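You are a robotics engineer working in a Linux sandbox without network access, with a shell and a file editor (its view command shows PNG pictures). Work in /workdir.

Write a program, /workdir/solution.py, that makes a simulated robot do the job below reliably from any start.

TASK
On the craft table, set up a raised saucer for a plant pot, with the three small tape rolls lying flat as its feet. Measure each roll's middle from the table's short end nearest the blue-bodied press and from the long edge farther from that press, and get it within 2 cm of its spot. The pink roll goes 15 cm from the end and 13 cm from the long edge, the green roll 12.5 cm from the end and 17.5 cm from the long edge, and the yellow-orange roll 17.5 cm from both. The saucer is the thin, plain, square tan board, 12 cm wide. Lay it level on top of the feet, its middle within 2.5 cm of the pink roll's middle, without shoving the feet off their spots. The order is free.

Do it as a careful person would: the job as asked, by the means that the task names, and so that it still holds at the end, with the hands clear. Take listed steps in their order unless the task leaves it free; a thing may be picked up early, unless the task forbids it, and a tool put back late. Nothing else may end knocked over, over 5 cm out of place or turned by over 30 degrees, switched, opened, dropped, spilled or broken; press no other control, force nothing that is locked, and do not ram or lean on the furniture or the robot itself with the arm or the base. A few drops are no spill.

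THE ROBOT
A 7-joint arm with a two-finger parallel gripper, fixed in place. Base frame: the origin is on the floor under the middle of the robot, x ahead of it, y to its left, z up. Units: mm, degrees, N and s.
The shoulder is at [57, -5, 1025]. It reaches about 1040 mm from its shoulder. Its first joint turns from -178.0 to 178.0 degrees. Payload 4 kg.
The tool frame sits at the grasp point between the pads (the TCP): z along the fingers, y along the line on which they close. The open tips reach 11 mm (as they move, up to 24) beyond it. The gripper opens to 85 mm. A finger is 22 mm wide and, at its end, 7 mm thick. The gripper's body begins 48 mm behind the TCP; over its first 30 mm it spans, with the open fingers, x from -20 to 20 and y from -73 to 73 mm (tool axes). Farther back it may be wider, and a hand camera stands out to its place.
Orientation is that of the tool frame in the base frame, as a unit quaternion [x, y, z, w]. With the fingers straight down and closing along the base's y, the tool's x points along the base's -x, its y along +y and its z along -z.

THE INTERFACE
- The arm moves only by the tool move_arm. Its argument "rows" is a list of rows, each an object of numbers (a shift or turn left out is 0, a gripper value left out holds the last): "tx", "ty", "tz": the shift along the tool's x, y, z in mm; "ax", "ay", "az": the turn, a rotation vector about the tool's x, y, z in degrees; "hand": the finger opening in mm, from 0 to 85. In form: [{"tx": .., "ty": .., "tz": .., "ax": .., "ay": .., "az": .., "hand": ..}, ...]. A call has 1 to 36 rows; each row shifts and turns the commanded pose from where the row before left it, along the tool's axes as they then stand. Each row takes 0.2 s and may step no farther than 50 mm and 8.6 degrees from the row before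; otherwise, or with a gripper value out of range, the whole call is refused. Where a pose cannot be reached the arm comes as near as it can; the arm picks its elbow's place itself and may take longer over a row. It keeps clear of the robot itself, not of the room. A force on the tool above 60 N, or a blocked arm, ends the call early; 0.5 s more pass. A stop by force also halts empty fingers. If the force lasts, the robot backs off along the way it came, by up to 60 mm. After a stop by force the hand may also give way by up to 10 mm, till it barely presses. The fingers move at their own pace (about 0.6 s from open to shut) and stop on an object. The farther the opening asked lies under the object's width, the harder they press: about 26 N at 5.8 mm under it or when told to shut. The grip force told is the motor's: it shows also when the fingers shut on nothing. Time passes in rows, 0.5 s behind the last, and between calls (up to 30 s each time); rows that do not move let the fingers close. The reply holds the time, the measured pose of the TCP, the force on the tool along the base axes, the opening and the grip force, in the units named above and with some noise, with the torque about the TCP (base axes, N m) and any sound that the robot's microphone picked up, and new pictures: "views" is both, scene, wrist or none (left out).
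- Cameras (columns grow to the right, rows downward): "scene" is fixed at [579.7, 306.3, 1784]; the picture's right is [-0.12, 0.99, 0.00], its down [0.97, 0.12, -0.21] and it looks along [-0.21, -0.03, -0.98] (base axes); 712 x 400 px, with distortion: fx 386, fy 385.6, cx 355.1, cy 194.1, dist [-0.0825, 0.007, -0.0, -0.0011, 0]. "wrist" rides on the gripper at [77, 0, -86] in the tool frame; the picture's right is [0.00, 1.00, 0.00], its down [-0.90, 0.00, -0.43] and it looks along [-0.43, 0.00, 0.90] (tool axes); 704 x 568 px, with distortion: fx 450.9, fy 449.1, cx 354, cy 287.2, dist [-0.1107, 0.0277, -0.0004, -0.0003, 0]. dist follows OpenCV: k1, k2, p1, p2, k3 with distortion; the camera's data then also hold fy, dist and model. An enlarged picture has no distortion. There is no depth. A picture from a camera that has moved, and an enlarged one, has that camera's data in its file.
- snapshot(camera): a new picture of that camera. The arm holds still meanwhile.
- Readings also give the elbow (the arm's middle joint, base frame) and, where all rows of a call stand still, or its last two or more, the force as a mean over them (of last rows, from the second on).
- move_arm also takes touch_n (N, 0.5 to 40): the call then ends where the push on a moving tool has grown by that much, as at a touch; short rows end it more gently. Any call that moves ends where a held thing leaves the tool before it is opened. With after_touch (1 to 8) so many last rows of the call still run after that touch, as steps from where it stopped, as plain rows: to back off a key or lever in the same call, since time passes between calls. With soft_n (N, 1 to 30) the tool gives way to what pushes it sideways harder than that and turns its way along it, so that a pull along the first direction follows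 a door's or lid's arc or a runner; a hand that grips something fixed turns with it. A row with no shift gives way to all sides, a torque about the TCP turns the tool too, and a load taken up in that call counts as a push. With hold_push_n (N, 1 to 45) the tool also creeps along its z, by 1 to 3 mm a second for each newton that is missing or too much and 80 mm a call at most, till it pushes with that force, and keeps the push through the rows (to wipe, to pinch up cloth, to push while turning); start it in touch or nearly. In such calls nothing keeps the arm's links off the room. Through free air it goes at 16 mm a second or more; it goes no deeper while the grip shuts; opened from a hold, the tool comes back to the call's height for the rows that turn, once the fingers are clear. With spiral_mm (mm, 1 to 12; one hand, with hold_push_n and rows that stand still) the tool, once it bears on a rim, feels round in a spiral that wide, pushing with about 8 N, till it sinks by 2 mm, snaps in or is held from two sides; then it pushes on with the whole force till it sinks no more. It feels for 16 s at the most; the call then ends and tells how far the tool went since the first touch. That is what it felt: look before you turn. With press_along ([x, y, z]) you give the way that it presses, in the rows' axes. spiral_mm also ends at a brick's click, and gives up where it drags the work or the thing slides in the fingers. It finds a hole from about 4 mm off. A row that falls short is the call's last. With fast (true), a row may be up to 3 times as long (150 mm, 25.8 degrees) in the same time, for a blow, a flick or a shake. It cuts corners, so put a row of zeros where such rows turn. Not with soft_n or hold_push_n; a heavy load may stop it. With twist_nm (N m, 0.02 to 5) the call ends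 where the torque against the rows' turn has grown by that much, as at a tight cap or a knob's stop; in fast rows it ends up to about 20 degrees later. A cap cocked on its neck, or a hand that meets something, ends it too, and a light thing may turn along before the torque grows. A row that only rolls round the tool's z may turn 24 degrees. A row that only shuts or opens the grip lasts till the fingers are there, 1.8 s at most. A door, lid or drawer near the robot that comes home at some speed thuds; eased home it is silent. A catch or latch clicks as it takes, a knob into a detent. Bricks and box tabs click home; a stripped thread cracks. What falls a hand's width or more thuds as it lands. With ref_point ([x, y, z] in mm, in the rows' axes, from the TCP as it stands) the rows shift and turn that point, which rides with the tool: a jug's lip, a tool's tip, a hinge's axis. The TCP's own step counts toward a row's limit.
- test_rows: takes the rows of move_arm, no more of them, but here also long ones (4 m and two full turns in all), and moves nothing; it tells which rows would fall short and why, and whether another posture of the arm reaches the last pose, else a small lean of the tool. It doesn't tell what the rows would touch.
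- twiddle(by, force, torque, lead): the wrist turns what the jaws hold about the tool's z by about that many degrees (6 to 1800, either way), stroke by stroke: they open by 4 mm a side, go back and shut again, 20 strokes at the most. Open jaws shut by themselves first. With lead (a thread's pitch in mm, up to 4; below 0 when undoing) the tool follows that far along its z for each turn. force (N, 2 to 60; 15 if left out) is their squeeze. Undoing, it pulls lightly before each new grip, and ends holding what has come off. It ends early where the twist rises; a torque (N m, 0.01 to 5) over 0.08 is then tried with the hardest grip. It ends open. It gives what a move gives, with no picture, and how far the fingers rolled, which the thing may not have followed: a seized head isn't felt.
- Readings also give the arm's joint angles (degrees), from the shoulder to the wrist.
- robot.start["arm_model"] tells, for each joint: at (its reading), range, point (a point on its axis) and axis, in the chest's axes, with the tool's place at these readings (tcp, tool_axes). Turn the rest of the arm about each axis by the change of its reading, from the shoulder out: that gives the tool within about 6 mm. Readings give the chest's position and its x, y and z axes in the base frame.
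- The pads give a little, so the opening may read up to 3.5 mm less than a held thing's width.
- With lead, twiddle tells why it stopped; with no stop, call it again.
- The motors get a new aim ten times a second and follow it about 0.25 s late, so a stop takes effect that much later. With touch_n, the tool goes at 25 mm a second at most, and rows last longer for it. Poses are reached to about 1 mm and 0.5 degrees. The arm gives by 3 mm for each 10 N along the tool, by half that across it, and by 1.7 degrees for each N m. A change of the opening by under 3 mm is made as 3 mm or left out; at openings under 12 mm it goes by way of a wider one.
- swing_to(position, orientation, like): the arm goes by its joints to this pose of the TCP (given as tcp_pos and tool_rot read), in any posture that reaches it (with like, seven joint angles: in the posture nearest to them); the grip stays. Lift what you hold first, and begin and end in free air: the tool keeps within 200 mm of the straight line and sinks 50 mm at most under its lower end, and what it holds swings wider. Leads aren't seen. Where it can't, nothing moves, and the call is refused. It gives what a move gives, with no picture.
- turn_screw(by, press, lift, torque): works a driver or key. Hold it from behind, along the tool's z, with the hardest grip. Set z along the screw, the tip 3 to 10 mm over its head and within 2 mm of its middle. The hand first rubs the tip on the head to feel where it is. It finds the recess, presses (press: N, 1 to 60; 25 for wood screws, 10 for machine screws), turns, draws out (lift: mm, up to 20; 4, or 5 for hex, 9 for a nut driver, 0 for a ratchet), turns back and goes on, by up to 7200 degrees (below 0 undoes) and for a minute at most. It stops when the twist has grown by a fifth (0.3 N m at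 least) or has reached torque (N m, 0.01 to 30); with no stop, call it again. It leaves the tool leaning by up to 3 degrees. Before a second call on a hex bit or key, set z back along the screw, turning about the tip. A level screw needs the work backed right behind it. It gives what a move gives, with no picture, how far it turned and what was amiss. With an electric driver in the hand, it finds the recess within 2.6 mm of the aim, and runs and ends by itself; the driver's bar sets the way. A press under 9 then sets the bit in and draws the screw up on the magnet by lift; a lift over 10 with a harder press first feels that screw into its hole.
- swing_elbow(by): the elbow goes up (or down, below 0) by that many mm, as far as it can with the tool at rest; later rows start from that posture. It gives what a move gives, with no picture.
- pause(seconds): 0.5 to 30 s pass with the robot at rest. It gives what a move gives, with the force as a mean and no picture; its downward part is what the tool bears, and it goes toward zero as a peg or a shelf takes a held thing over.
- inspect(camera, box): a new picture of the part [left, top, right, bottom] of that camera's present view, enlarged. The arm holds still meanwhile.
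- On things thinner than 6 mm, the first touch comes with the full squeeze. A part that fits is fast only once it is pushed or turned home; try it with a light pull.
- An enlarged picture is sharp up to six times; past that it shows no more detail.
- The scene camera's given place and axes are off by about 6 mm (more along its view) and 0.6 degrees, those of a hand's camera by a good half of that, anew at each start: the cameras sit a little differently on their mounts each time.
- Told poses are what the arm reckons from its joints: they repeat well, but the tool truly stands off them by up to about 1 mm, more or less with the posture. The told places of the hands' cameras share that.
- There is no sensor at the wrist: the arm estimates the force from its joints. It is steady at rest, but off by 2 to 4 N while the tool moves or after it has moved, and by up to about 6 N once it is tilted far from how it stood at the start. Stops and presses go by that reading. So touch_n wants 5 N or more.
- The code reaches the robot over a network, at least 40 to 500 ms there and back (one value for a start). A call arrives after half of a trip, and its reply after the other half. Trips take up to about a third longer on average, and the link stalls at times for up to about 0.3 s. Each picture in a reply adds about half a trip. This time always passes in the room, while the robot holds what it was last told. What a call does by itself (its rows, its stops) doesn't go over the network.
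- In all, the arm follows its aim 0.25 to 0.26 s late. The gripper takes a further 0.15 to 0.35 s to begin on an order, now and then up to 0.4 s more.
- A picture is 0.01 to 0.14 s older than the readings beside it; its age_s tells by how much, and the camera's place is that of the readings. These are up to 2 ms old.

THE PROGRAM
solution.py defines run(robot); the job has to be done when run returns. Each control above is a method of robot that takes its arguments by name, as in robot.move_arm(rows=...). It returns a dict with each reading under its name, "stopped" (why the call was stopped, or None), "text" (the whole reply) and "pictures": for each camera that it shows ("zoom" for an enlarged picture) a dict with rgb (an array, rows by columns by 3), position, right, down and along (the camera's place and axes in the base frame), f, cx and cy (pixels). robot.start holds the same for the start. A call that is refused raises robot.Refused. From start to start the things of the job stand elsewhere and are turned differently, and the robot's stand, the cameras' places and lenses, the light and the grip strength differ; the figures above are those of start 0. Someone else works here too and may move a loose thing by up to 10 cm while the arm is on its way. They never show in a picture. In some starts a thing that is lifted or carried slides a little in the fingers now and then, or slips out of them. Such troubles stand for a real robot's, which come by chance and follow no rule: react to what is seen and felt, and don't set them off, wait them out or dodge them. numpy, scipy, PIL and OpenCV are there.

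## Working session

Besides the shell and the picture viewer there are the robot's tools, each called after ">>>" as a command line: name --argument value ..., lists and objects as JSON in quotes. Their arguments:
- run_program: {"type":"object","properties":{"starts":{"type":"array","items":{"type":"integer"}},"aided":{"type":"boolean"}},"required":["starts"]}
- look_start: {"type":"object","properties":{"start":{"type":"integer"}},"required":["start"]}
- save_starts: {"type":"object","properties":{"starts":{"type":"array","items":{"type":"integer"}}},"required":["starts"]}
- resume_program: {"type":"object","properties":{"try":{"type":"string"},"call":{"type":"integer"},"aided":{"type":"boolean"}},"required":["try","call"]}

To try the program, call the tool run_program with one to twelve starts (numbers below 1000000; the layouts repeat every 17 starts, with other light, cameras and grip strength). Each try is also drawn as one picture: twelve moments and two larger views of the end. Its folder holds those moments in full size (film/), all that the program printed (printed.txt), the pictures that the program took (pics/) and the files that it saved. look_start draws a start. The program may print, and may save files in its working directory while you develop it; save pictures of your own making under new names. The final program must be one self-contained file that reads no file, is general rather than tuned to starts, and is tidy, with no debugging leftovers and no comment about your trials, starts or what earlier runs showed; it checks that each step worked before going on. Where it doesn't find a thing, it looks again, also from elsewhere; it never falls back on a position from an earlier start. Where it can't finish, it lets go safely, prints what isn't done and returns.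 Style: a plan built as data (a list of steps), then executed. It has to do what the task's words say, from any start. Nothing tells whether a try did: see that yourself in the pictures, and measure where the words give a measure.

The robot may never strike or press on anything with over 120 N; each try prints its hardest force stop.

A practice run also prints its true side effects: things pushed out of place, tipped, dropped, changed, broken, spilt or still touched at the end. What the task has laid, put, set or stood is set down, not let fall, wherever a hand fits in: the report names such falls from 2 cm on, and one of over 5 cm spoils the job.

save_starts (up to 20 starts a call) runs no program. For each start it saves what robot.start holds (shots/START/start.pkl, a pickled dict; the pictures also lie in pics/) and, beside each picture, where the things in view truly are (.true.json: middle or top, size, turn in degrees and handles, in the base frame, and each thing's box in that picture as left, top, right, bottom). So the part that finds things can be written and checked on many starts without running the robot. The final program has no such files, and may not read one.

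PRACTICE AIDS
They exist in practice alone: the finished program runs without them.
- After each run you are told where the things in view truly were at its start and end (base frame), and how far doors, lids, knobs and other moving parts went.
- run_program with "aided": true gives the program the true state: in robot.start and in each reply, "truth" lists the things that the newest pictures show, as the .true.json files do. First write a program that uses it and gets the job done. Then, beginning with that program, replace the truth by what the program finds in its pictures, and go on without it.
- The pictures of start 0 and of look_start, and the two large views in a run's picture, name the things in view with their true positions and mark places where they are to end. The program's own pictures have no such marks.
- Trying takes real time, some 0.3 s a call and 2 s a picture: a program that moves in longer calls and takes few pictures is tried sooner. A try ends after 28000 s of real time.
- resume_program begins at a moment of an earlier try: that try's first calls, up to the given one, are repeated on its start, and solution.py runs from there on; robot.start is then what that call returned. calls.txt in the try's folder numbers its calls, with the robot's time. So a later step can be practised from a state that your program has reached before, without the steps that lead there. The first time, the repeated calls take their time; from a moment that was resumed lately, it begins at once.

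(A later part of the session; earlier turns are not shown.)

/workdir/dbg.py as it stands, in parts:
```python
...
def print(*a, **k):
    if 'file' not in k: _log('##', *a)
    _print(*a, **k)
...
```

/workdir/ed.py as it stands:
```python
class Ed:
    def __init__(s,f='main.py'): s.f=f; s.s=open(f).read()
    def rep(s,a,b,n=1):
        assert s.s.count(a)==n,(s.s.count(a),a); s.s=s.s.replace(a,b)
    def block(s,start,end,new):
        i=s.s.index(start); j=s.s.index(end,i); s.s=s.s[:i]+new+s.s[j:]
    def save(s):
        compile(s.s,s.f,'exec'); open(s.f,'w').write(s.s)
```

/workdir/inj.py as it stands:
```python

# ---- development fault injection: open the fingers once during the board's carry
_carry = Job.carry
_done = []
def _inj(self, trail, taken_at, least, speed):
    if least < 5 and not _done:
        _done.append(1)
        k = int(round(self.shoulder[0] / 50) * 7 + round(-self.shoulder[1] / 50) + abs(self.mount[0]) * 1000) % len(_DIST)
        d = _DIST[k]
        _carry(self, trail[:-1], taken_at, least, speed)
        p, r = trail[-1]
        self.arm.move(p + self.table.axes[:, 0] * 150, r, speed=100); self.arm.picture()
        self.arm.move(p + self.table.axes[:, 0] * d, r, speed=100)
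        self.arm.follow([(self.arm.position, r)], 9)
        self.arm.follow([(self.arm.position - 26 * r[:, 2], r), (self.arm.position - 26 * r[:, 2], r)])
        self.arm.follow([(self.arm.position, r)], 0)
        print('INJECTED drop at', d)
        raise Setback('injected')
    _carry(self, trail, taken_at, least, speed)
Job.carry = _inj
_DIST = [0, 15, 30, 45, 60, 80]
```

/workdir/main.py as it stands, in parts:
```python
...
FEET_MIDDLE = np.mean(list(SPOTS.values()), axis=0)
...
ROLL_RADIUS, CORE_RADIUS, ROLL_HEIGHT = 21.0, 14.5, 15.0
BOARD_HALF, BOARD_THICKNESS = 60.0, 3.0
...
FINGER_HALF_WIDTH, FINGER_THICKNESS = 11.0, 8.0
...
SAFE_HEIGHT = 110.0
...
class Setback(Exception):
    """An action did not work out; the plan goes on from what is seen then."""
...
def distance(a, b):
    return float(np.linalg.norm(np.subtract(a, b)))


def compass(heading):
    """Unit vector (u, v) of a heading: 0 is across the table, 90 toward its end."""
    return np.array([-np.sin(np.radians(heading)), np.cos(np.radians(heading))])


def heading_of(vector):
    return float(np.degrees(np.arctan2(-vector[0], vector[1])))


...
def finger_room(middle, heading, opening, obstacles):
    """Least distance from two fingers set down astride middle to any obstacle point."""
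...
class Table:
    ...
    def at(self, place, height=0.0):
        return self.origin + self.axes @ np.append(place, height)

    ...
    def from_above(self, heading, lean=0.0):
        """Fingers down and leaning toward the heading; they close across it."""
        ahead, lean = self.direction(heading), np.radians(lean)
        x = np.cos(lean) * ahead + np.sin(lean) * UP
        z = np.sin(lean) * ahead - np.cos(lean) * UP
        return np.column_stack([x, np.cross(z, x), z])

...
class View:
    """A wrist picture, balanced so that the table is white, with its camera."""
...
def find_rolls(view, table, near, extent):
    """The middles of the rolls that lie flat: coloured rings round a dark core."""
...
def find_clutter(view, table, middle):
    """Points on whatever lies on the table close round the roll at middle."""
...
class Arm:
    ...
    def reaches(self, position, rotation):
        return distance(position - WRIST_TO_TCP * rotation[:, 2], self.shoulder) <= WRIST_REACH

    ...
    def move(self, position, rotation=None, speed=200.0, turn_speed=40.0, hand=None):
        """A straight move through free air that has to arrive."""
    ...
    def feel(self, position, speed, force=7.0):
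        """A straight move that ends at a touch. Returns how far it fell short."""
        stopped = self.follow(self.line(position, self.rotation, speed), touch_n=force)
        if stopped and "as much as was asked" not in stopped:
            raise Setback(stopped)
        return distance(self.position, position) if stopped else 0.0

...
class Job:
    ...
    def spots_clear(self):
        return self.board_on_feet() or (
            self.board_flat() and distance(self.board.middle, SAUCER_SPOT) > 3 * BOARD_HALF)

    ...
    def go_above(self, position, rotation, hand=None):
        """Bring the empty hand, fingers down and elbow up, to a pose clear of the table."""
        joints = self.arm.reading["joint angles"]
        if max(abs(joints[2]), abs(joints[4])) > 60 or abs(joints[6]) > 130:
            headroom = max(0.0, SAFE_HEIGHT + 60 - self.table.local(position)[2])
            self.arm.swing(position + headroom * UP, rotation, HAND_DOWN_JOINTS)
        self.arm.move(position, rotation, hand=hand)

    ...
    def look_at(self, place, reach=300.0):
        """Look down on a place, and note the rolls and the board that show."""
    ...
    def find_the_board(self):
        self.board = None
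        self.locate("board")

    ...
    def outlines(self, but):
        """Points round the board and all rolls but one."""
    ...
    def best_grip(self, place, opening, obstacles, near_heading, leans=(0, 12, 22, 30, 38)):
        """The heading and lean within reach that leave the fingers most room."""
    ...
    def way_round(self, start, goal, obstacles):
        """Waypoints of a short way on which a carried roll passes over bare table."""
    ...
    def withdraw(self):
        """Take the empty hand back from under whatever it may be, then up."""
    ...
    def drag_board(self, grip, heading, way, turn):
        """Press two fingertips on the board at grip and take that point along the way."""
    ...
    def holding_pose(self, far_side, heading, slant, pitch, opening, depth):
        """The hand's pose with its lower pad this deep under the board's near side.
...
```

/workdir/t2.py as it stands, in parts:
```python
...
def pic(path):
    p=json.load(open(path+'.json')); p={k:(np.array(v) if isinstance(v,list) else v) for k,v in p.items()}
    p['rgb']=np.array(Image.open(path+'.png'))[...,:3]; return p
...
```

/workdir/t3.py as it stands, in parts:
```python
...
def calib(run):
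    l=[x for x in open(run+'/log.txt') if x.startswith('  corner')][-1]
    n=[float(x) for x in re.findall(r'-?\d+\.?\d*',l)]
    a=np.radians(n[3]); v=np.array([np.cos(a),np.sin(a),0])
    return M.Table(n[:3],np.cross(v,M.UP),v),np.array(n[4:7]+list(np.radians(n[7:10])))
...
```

View /tmp/a.png

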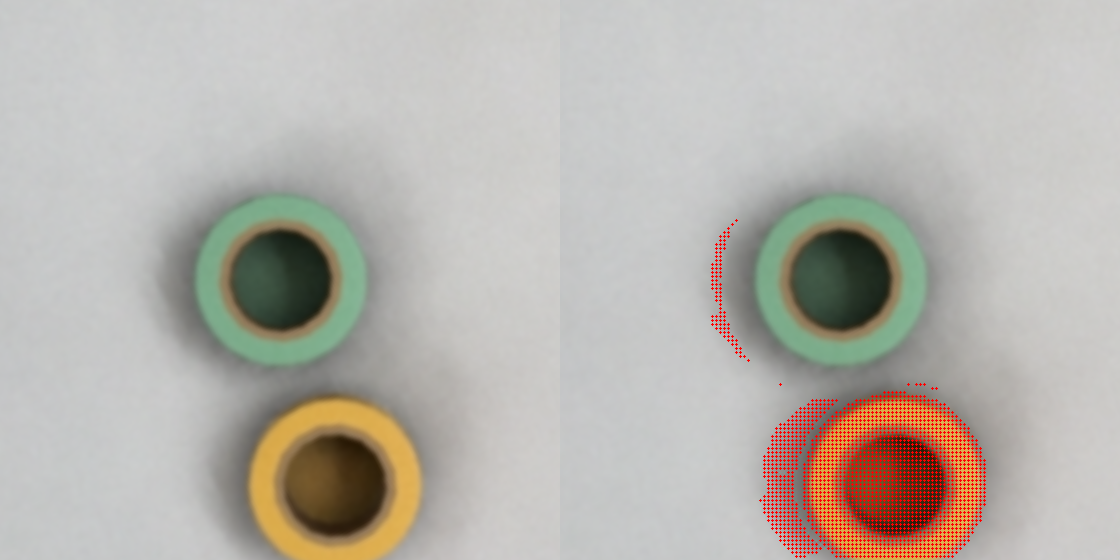

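```bash
cd /workdir && cp main.py main_v2.py && cat > e20.py <<'E'
from ed import Ed
e=Ed()
e.block('def finger_room(','class Table:','''def finger_gaps(middle, heading, opening, points):
    """How far each point lies from two fingers set down astride middle."""
    offset = np.reshape(points, (-1, 2)) - middle
    ahead = np.abs(offset @ compass(heading)) - FINGER_HALF_WIDTH
    aside = np.abs(offset @ compass(heading + 90)) - opening / 2 - FINGER_THICKNESS
    return np.hypot(np.maximum(ahead, 0), np.maximum(aside, 0))


''')
e.rep('''def tip_reach(opening):''','''def hand_heading(heading):
    """Of a heading and its opposite, the one that points away from the robot."""
    return (heading + 90) % 180 - 90


def tip_reach(opening):''')
e.block('    def best_grip(','    def way_round(','''    def best_grip(self, place, opening, near_heading, obstacles=(), clutter=(), leans=LEANS):
        """The heading and lean within reach that leave the fingers most room.

        Obstacles are known outlines. Clutter may be mere shadow, so it counts by its area.
        """
        options = []
        for lean in leans:
            for heading in np.arange(-88.0, 89.0, 8.0):
                if self.arm.reaches(self.table.at(place, 60), self.table.from_above(heading, lean)):
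                    gaps = partial(finger_gaps, place, heading, opening)
                    room = 2 * gaps(obstacles).min(initial=10.0) - np.maximum(10 - gaps(clutter), 0).sum() / 150
                    options.append((room - lean / 6 - abs(heading - near_heading) / 60, heading, lean))
        if not options:
            raise Setback("the place is out of reach")
        return max(options)[1:]

''')
e.rep('''self.best_grip(start, wide, np.vstack([clutter, others]), 0)''','''self.best_grip(start, wide, 0, others, clutter)''')
e.rep('''self.best_grip(goal, snug, others, heading, (lean,))''','''self.best_grip(goal, snug, heading, others, leans=[lean])''')
e.rep('''self.best_grip(grip, opening, [], heading)''','''self.best_grip(grip, opening, heading)''')
e.rep('''SAFE_HEIGHT = 110.0
''','''SAFE_HEIGHT = 110.0
LEANS = (0, 12, 22, 30, 38)
''')
e.rep('''RELEASE_PITCH = 36.0
''','''RELEASE_PITCH = 36.0
PARKING = np.array([420.0, 160.0])      # for a board that has to come off the spots
''')
e.block('    def clear_spots(','    def holding_pose(','''    def push_board_off_roll(self):
        """Push the board by its raised side, the fingers astride the roll that it lies on."""
        arm, table, board = self.arm, self.table, self.board
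        downhill = heading_of([0.03, 0.0] - board.slope)
        start, end, rest = (board.middle + way * compass(downhill) for way in (-125, 30, 90))
        low = tip_reach(85) + 2 * BOARD_THICKNESS
        self.board, self.hints["board"] = None, rest
        self.go_above(table.at(start, SAFE_HEIGHT), table.from_above(hand_heading(downhill)), hand=85)
        arm.move(table.at(start, low + ROLL_HEIGHT + 5), speed=100)
        if arm.feel(table.at(start, low), speed=25) > 3:
            raise Setback("a finger met something beside the board")
        arm.feel(table.at(end, low), speed=25, force=12)
        self.withdraw()
        self.find_the_board()

    def clear_spots(self):
        """Get a board that lies amiss away from the spots, and flat on the bare table."""
        self.find_the_board()
        if self.spots_clear():
            return
        self.rolls = {}
        if distance(self.board.middle, PARKING) < 40:
            self.push_board_off_roll()
            return
        outward = self.board.middle - FEET_MIDDLE + [40, 0]
        side = max(self.board.turn + np.arange(0, 360, 90), key=lambda a: outward @ compass(a))
        to_grip = (BOARD_HALF - 15) * compass(side)
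        self.drag_board(self.board.middle + to_grip, hand_heading(side), [PARKING + to_grip], 0.0)

''')
e.save()
E
python3 e20.py && cat main.py dbg.py inj.py > solution.py && python3 - <<'E'
import sys; sys.path.insert(0,'/workdir')
from t3 import *
run='runs/012_start108'; T,m=calib(run)
v=M.View(pic(run+'/pics/143_wrist'),m,85)
r=M.find_rolls(v,T,np.array([130,171.]),210); print(r)
c=M.find_clutter(v,T,r['green'])
for h in np.arange(-88,89,8): print(h, round(np.maximum(10-M.finger_gaps(r['green'],h,60,c),0).sum()/150,1), end=' | ')
E
```

```text
{'green': array([130., 171.]), 'yellow': array([180., 185.]), 'pink': array([316., 174.])}
-88 5.2 | -80 5.2 | -72 4.7 | -64 4.0 | -56 3.3 | -48 3.5 | -40 6.0 | -32 9.1 | -24 12.6 | -16 16.8 | -8 21.5 | 0 25.6 | 8 27.1 | 16 26.4 | 24 22.9 | 32 18.5 | 40 14.6 | 48 10.8 | 56 6.9 | 64 4.0 | 72 3.5 | 80 4.2 | 88 5.0 | 
```

```bash
cd /workdir && cat > e21.py <<'E'
from ed import Ed
e=Ed()
e.block('''        self.rolls = {}
        if distance(self.board.middle, PARKING) < 40:''','    def holding_pose(','''        self.rolls = {}
        if distance(self.board.middle, PARKING) < 40:
            self.push_board_off_roll()
        else:
            outward = self.board.middle - FEET_MIDDLE + [40, 0]
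            side = max(self.board.turn + np.arange(0, 360, 90), key=lambda a: outward @ compass(a))
            to_grip = (BOARD_HALF - 15) * compass(side)
            self.drag_board(self.board.middle + to_grip, hand_heading(side), [PARKING + to_grip], 0.0)
        self.look_at(FEET_MIDDLE)

''')
e.save()
E
python3 e21.py && cat main.py dbg.py inj.py > solution.py
```

```text
(no output)
```

>>> run_program --starts '[104,108,111,133]'

```text
start 104: the program ran to its end; ended at 190 s after 116 calls; force stops 0; side effects: none; picture: runs/013_start104/film.png
truly, at the start (base frame, mm): roll of washi tape middle [414.0, 504.0, 767.0], turned 128.0 degrees; roll of washi tape middle [537.0, 482.0, 767.0], turned -44.0 degrees; roll of washi tape middle [469.0, 289.0, 767.0], turned -45.0 degrees; spine board middle [748.0, 173.0, 761.0], turned 33.0 degrees
truly, at the end (base frame, mm): roll of washi tape middle [271.0, 656.0, 767.0], turned -42.0 degrees; roll of washi tape middle [306.0, 622.0, 767.0], turned 11.0 degrees; spine board middle [260.0, 591.0, 776.0], turned 97.0 degrees; pocket journal middle [509.0, 707.0, 767.0], turned -48.0 degrees; pocket journal middle [424.0, 806.0, 767.0], turned -41.0 degrees; pocket journal middle [608.0, 622.0, 767.0], turned -43.0 degrees
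measure the table
find the board
set the green foot
  setback: the green roll is no longer under the hand
set the green foot
set the yellow foot
set the pink foot
slide the board over the edge
lay the board on the feet
INJECTED drop at 0
  setback: injected
find the board
The saucer lies level on its three feet.
corner [ 58.  622.7 760.1] feet {'green': [125.0, 178.0], 'yellow': [176.0, 176.0], 'pink': [150.0, 131.0]} board (array([165.3, 121.8]), np.float64(18.0), array([-0.1,  0.2]))

start 108: the program ran to its end; ended at 266 s after 153 calls; force stops 0; side effects: none; picture: runs/013_start108/film.png
truly, at the start (base frame, mm): roll of washi tape middle [493.0, 149.0, 767.0], turned 136.0 degrees; craft table top [940.0, 198.0, 760.0], turned -45.0 degrees; roll of washi tape middle [377.0, 192.0, 767.0], turned -134.0 degrees; roll of washi tape middle [395.0, 444.0, 767.0], turned -51.0 degrees; spine board middle [616.0, 134.0, 761.0], turned -49.0 degrees; pulp coaster middle [650.0, 368.0, 761.0], turned -45.0 degrees
truly, at the end (base frame, mm): craft table top [940.0, 198.0, 760.0], turned -45.0 degrees; roll of washi tape middle [235.0, 551.0, 767.0], turned -134.0 degrees; roll of washi tape middle [272.0, 513.0, 767.0], turned 7.0 degrees; spine board middle [226.0, 505.0, 776.0], turned 97.0 degrees; pocket journal middle [389.0, 700.0, 767.0], turned -41.0 degrees; pocket journal middle [474.0, 601.0, 767.0], turned -48.0 degrees; pocket journal middle [573.0, 516.0, 767.0], turned -43.0 degrees
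measure the table
find the board
set the green foot
set the yellow foot
set the pink foot
slide the board over the edge
lay the board on the feet
INJECTED drop at 80
  setback: injected
find the board
clear the spots
slide the board over the edge
lay the board on the feet
The saucer lies level on its three feet.
corner [ 23.7 516.5 760.2] feet {'green': [126.0, 176.0], 'yellow': [179.0, 175.0], 'pink': [150.0, 132.0]} board (array([151.6, 136.8]), np.float64(17.9), array([-0.4,  0. ]))

start 111: the program ran to its end; ended at 292 s after 168 calls; force stops 0; side effects: none; picture: runs/013_start111/film.png
truly, at the start (base frame, mm): roll of washi tape middle [786.0, 205.0, 767.0], turned 46.0 degrees; craft table top [1046.0, 234.0, 760.0], turned -45.0 degrees; roll of washi tape middle [531.0, 299.0, 767.0], turned 135.0 degrees; roll of washi tape middle [643.0, 408.0, 767.0], turned -134.0 degrees; spine board middle [635.0, 143.0, 761.0], turned -111.0 degrees
truly, at the end (base frame, mm): craft table top [1046.0, 234.0, 760.0], turned -45.0 degrees; roll of washi tape middle [341.0, 586.0, 767.0], turned 135.0 degrees; roll of washi tape middle [376.0, 550.0, 767.0], turned -74.0 degrees; spine board middle [329.0, 542.0, 776.0], turned 7.0 degrees; pocket journal middle [580.0, 637.0, 767.0], turned -48.0 degrees; pocket journal middle [495.0, 736.0, 767.0], turned -41.0 degrees; pocket journal middle [679.0, 552.0, 767.0], turned -43.0 degrees
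truly, parts that move: wax melter tap lever turns from 0 (shut) to 22 (open) degrees: -0 at the start, -0 to -0 on the way, -0 at the end
measure the table
find the board
set the green foot
set the yellow foot
set the pink foot
slide the board over the edge
lay the board on the feet
INJECTED drop at 60
  setback: injected
find the board
clear the spots
set the yellow foot
slide the board over the edge
lay the board on the feet
The saucer lies level on its three feet.
corner [128.3 551.3 760.7] feet {'green': [126.0, 175.0], 'yellow': [177.0, 175.0], 'pink': [152.0, 130.0]} board (array([148.9, 135.6]), np.float64(17.2), array([ 0.3, -0. ]))

start 133: the program ran to its end; ended at 326 s after 191 calls; force stops 0; side effects: none; picture: runs/013_start133/film.png
truly, at the start (base frame, mm): roll of washi tape middle [416.0, 340.0, 767.0], turned 44.0 degrees; craft table top [976.0, 304.0, 760.0], turned -45.0 degrees; roll of washi tape middle [561.0, 281.0, 767.0], turned -44.0 degrees; roll of washi tape middle [514.0, 562.0, 767.0], turned -45.0 degrees; spine board middle [807.0, 121.0, 761.0], turned -127.0 degrees
truly, at the end (base frame, mm): craft table top [976.0, 304.0, 760.0], turned -45.0 degrees; roll of washi tape middle [270.0, 659.0, 767.0], turned -41.0 degrees; roll of washi tape middle [307.0, 622.0, 767.0], turned 18.0 degrees; spine board middle [259.0, 610.0, 776.0], turned 8.0 degrees; pocket journal middle [509.0, 707.0, 767.0], turned -48.0 degrees; pocket journal middle [424.0, 806.0, 767.0], turned -41.0 degrees; pocket journal middle [608.0, 622.0, 767.0], turned -43.0 degrees
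measure the table
find the board
set the green foot
set the yellow foot
set the pink foot
slide the board over the edge
  setback: the board is no longer under the hand
find the board
slide the board over the edge
lay the board on the feet
INJECTED drop at 0
  setback: injected
find the board
clear the spots
set the green foot
set the pink foot
slide the board over the edge
lay the board on the feet
The saucer lies level on its three feet.
corner [ 57.2 622.6 759.5] feet {'green': [124.0, 177.0], 'yellow': [177.0, 178.0], 'pink': [150.0, 132.0]} board (array([151.6, 134.2]), np.float64(18.1), array([0.5, 0.1]))
```

```bash
cd /workdir && sed -i 's/^_DIST = .*/_DIST = [25, 32, 40, 45, 36, 50]/' inj.py && cat main.py dbg.py inj.py > solution.py
```

```text
(no output)
```

>>> run_program --starts '[104,111,133,140,141,142]'

```text
start 104: the program ran to its end; ended at 298 s after 181 calls; force stops 0; side effects: none; picture: runs/014_start104/film.png
truly, at the start (base frame, mm): roll of washi tape middle [414.0, 504.0, 767.0], turned 128.0 degrees; roll of washi tape middle [537.0, 482.0, 767.0], turned -44.0 degrees; roll of washi tape middle [469.0, 289.0, 767.0], turned -45.0 degrees; spine board middle [748.0, 173.0, 761.0], turned 33.0 degrees
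truly, at the end (base frame, mm): roll of washi tape middle [271.0, 657.0, 767.0], turned -45.0 degrees; roll of washi tape middle [308.0, 624.0, 767.0], turned 22.0 degrees; spine board middle [260.0, 614.0, 776.0], turned -173.0 degrees; pocket journal middle [509.0, 707.0, 767.0], turned -48.0 degrees; pocket journal middle [424.0, 806.0, 767.0], turned -41.0 degrees; pocket journal middle [608.0, 622.0, 767.0], turned -43.0 degrees
truly, parts that move: foil press die slides from 0 (shut) to 34 (open) mm: -0 at the start, -0 to -0 on the way, -0 at the end
measure the table
find the board
set the green foot
  setback: the green roll is no longer under the hand
set the green foot
set the yellow foot
set the pink foot
slide the board over the edge
lay the board on the feet
INJECTED drop at 32
  setback: injected
find the board
clear the spots
set the pink foot
slide the board over the edge
lay the board on the feet
set the yellow foot
lay the board on the feet
The saucer lies level on its three feet.
corner [ 58.2 622.4 760. ] feet {'green': [126.0, 176.0], 'yellow': [176.0, 179.0], 'pink': [151.0, 131.0]} board (array([149.1, 138. ]), np.float64(17.1), array([ 0.4, -0. ]))

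start 111: the program ran to its end; ended at 366 s after 210 calls; force stops 0; side effects: none; picture: runs/014_start111/film.png
truly, at the start (base frame, mm): roll of washi tape middle [786.0, 205.0, 767.0], turned 46.0 degrees; craft table top [1046.0, 234.0, 760.0], turned -45.0 degrees; roll of washi tape middle [531.0, 299.0, 767.0], turned 135.0 degrees; roll of washi tape middle [643.0, 408.0, 767.0], turned -134.0 degrees; spine board middle [635.0, 143.0, 761.0], turned -111.0 degrees
truly, at the end (base frame, mm): craft table top [1046.0, 234.0, 760.0], turned -45.0 degrees; roll of washi tape middle [375.0, 553.0, 767.0], turned -74.0 degrees; spine board middle [324.0, 545.0, 776.0], turned 7.0 degrees; pocket journal middle [580.0, 637.0, 767.0], turned -48.0 degrees; pocket journal middle [495.0, 736.0, 767.0], turned -41.0 degrees; pocket journal middle [679.0, 552.0, 767.0], turned -43.0 degrees
truly, parts that move: wax melter tap lever turns from 0 (shut) to 22 (open) degrees: -0 at the start, -0 to -0 on the way, -0 at the end
measure the table
find the board
set the green foot
set the yellow foot
set the pink foot
slide the board over the edge
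lay the board on the feet
INJECTED drop at 45
  setback: injected
find the board
clear the spots
set the yellow foot
set the pink foot
slide the board over the edge
lay the board on the feet
  setback: the fingers missed the board
find the board
slide the board over the edge
lay the board on the feet
The saucer lies level on its three feet.
corner [128.  551.2 760.9] feet {'green': [125.0, 176.0], 'yellow': [174.0, 175.0], 'pink': [152.0, 130.0]} board (array([143. , 134.3]), np.float64(17.4), array([ 0.3, -0.1]))

start 133: the program ran to its end; ended at 322 s after 194 calls; force stops 0; side effects: none; picture: runs/014_start133/film.png
truly, at the start (base frame, mm): roll of washi tape middle [416.0, 340.0, 767.0], turned 44.0 degrees; craft table top [976.0, 304.0, 760.0], turned -45.0 degrees; roll of washi tape middle [561.0, 281.0, 767.0], turned -44.0 degrees; roll of washi tape middle [514.0, 562.0, 767.0], turned -45.0 degrees; spine board middle [807.0, 121.0, 761.0], turned -127.0 degrees
truly, at the end (base frame, mm): craft table top [976.0, 304.0, 760.0], turned -45.0 degrees; roll of washi tape middle [271.0, 657.0, 767.0], turned -42.0 degrees; roll of washi tape middle [305.0, 624.0, 767.0], turned 12.0 degrees; spine board middle [259.0, 611.0, 776.0], turned 7.0 degrees; pocket journal middle [509.0, 707.0, 767.0], turned -48.0 degrees; pocket journal middle [424.0, 806.0, 767.0], turned -41.0 degrees; pocket journal middle [608.0, 622.0, 767.0], turned -43.0 degrees
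measure the table
find the board
set the green foot
set the yellow foot
set the pink foot
slide the board over the edge
lay the board on the feet
INJECTED drop at 32
  setback: injected
find the board
clear the spots
set the yellow foot
set the yellow foot
set the pink foot
slide the board over the edge
lay the board on the feet
The saucer lies level on its three feet.
corner [ 57.3 622.5 759.6] feet {'green': [126.0, 176.0], 'yellow': [174.0, 177.0], 'pink': [151.0, 132.0]} board (array([150.5, 136. ]), np.float64(18.0), array([ 0.6, -0. ]))

start 140: the program ran to its end; ended at 323 s after 196 calls; force stops 0; side effects: none; picture: runs/014_start140/film.png
truly, at the start (base frame, mm): roll of washi tape middle [423.0, 328.0, 767.0], turned 43.0 degrees; craft table top [976.0, 163.0, 760.0], turned -45.0 degrees; roll of washi tape middle [536.0, 299.0, 767.0], turned 40.0 degrees; roll of washi tape middle [417.0, 446.0, 767.0], turned -135.0 degrees; spine board middle [705.0, 128.0, 761.0], turned 48.0 degrees; pulp coaster middle [686.0, 333.0, 761.0], turned -45.0 degrees; pocket journal middle [608.0, 481.0, 767.0], turned -43.0 degrees; pocket journal middle [509.0, 566.0, 767.0], turned -48.0 degrees; pulp coaster middle [778.0, 410.0, 761.0], turned -49.0 degrees
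truly, at the end (base frame, mm): craft table top [976.0, 163.0, 760.0], turned -45.0 degrees; roll of washi tape middle [308.0, 481.0, 767.0], turned -69.0 degrees; spine board middle [259.0, 473.0, 776.0], turned -172.0 degrees; pocket journal middle [424.0, 665.0, 767.0], turned -41.0 degrees; pocket journal middle [509.0, 566.0, 767.0], turned -48.0 degrees; pocket journal middle [608.0, 481.0, 767.0], turned -43.0 degrees
measure the table
find the board
set the green foot
set the yellow foot
set the pink foot
slide the board over the edge
lay the board on the feet
  setback: the fingers missed the board
find the board
slide the board over the edge
lay the board on the feet
INJECTED drop at 32
  setback: injected
find the board
clear the spots
set the pink foot
slide the board over the edge
lay the board on the feet
The saucer lies level on its three feet.
corner [ 58.  479.5 759.8] feet {'green': [129.0, 174.0], 'yellow': [178.0, 178.0], 'pink': [151.0, 130.0]} board (array([147.9, 137. ]), np.float64(17.7), array([-0.2,  0. ]))

start 141: the program ran to its end; ended at 360 s after 203 calls; force stops 0; side effects: none; picture: runs/014_start141/film.png
truly, at the start (base frame, mm): roll of washi tape middle [684.0, 228.0, 767.0], turned 137.0 degrees; craft table top [940.0, 269.0, 760.0], turned -45.0 degrees; roll of washi tape middle [416.0, 325.0, 767.0], turned -46.0 degrees; roll of washi tape middle [312.0, 484.0, 767.0], turned -138.0 degrees; spine board middle [719.0, 32.0, 761.0], turned 20.0 degrees
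truly, at the end (base frame, mm): craft table top [940.0, 269.0, 760.0], turned -45.0 degrees; roll of washi tape middle [234.0, 621.0, 767.0], turned -44.0 degrees; roll of washi tape middle [268.0, 588.0, 767.0], turned -67.0 degrees; spine board middle [223.0, 576.0, 776.0], turned -173.0 degrees; pocket journal middle [473.0, 672.0, 767.0], turned -48.0 degrees; pocket journal middle [389.0, 771.0, 767.0], turned -41.0 degrees; pocket journal middle [573.0, 587.0, 767.0], turned -43.0 degrees
truly, parts that move: wax melter tap lever turns from 0 (shut) to 22 (open) degrees: -0 at the start, -0 to -0 on the way, -0 at the end
measure the table
find the board
set the green foot
set the yellow foot
set the pink foot
slide the board over the edge
lay the board on the feet
INJECTED drop at 32
  setback: injected
find the board
clear the spots
clear the spots
set the yellow foot
set the pink foot
slide the board over the edge
slide the board over the edge
lay the board on the feet
The saucer lies level on its three feet.
corner [ 21.1 586.2 759.4] feet {'green': [126.0, 175.0], 'yellow': [174.0, 176.0], 'pink': [150.0, 130.0]} board (array([150.1, 135.3]), np.float64(17.7), array([0.3, 0.1]))

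start 142: the program ran to its end; ended at 284 s after 166 calls; force stops 0; side effects: none; picture: runs/014_start142/film.png
truly, at the start (base frame, mm): roll of washi tape middle [493.0, 149.0, 767.0], turned 136.0 degrees; craft table top [940.0, 198.0, 760.0], turned -45.0 degrees; roll of washi tape middle [377.0, 192.0, 767.0], turned -134.0 degrees; roll of washi tape middle [395.0, 444.0, 767.0], turned -51.0 degrees; spine board middle [616.0, 134.0, 761.0], turned -49.0 degrees; invitation box middle [799.0, 262.0, 766.0], turned -46.0 degrees; pulp coaster middle [650.0, 368.0, 761.0], turned -45.0 degrees; invitation box middle [909.0, 131.0, 766.0], turned -48.0 degrees
truly, at the end (base frame, mm): craft table top [940.0, 198.0, 760.0], turned -45.0 degrees; roll of washi tape middle [234.0, 549.0, 767.0], turned -128.0 degrees; roll of washi tape middle [270.0, 517.0, 767.0], turned -2.0 degrees; spine board middle [225.0, 507.0, 776.0], turned 97.0 degrees; pocket journal middle [389.0, 700.0, 767.0], turned -41.0 degrees; pocket journal middle [474.0, 601.0, 767.0], turned -48.0 degrees; pocket journal middle [573.0, 516.0, 767.0], turned -43.0 degrees
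measure the table
find the board
set the green foot
set the yellow foot
set the pink foot
slide the board over the edge
lay the board on the feet
INJECTED drop at 25
  setback: injected
find the board
clear the spots
set the pink foot
slide the board over the edge
lay the board on the feet
The saucer lies level on its three feet.
corner [ 20.8 514.7 759.1] feet {'green': [127.0, 173.0], 'yellow': [175.0, 176.0], 'pink': [149.0, 130.0]} board (array([150.2, 137.1]), np.float64(18.7), array([-0.3,  0.1]))
```

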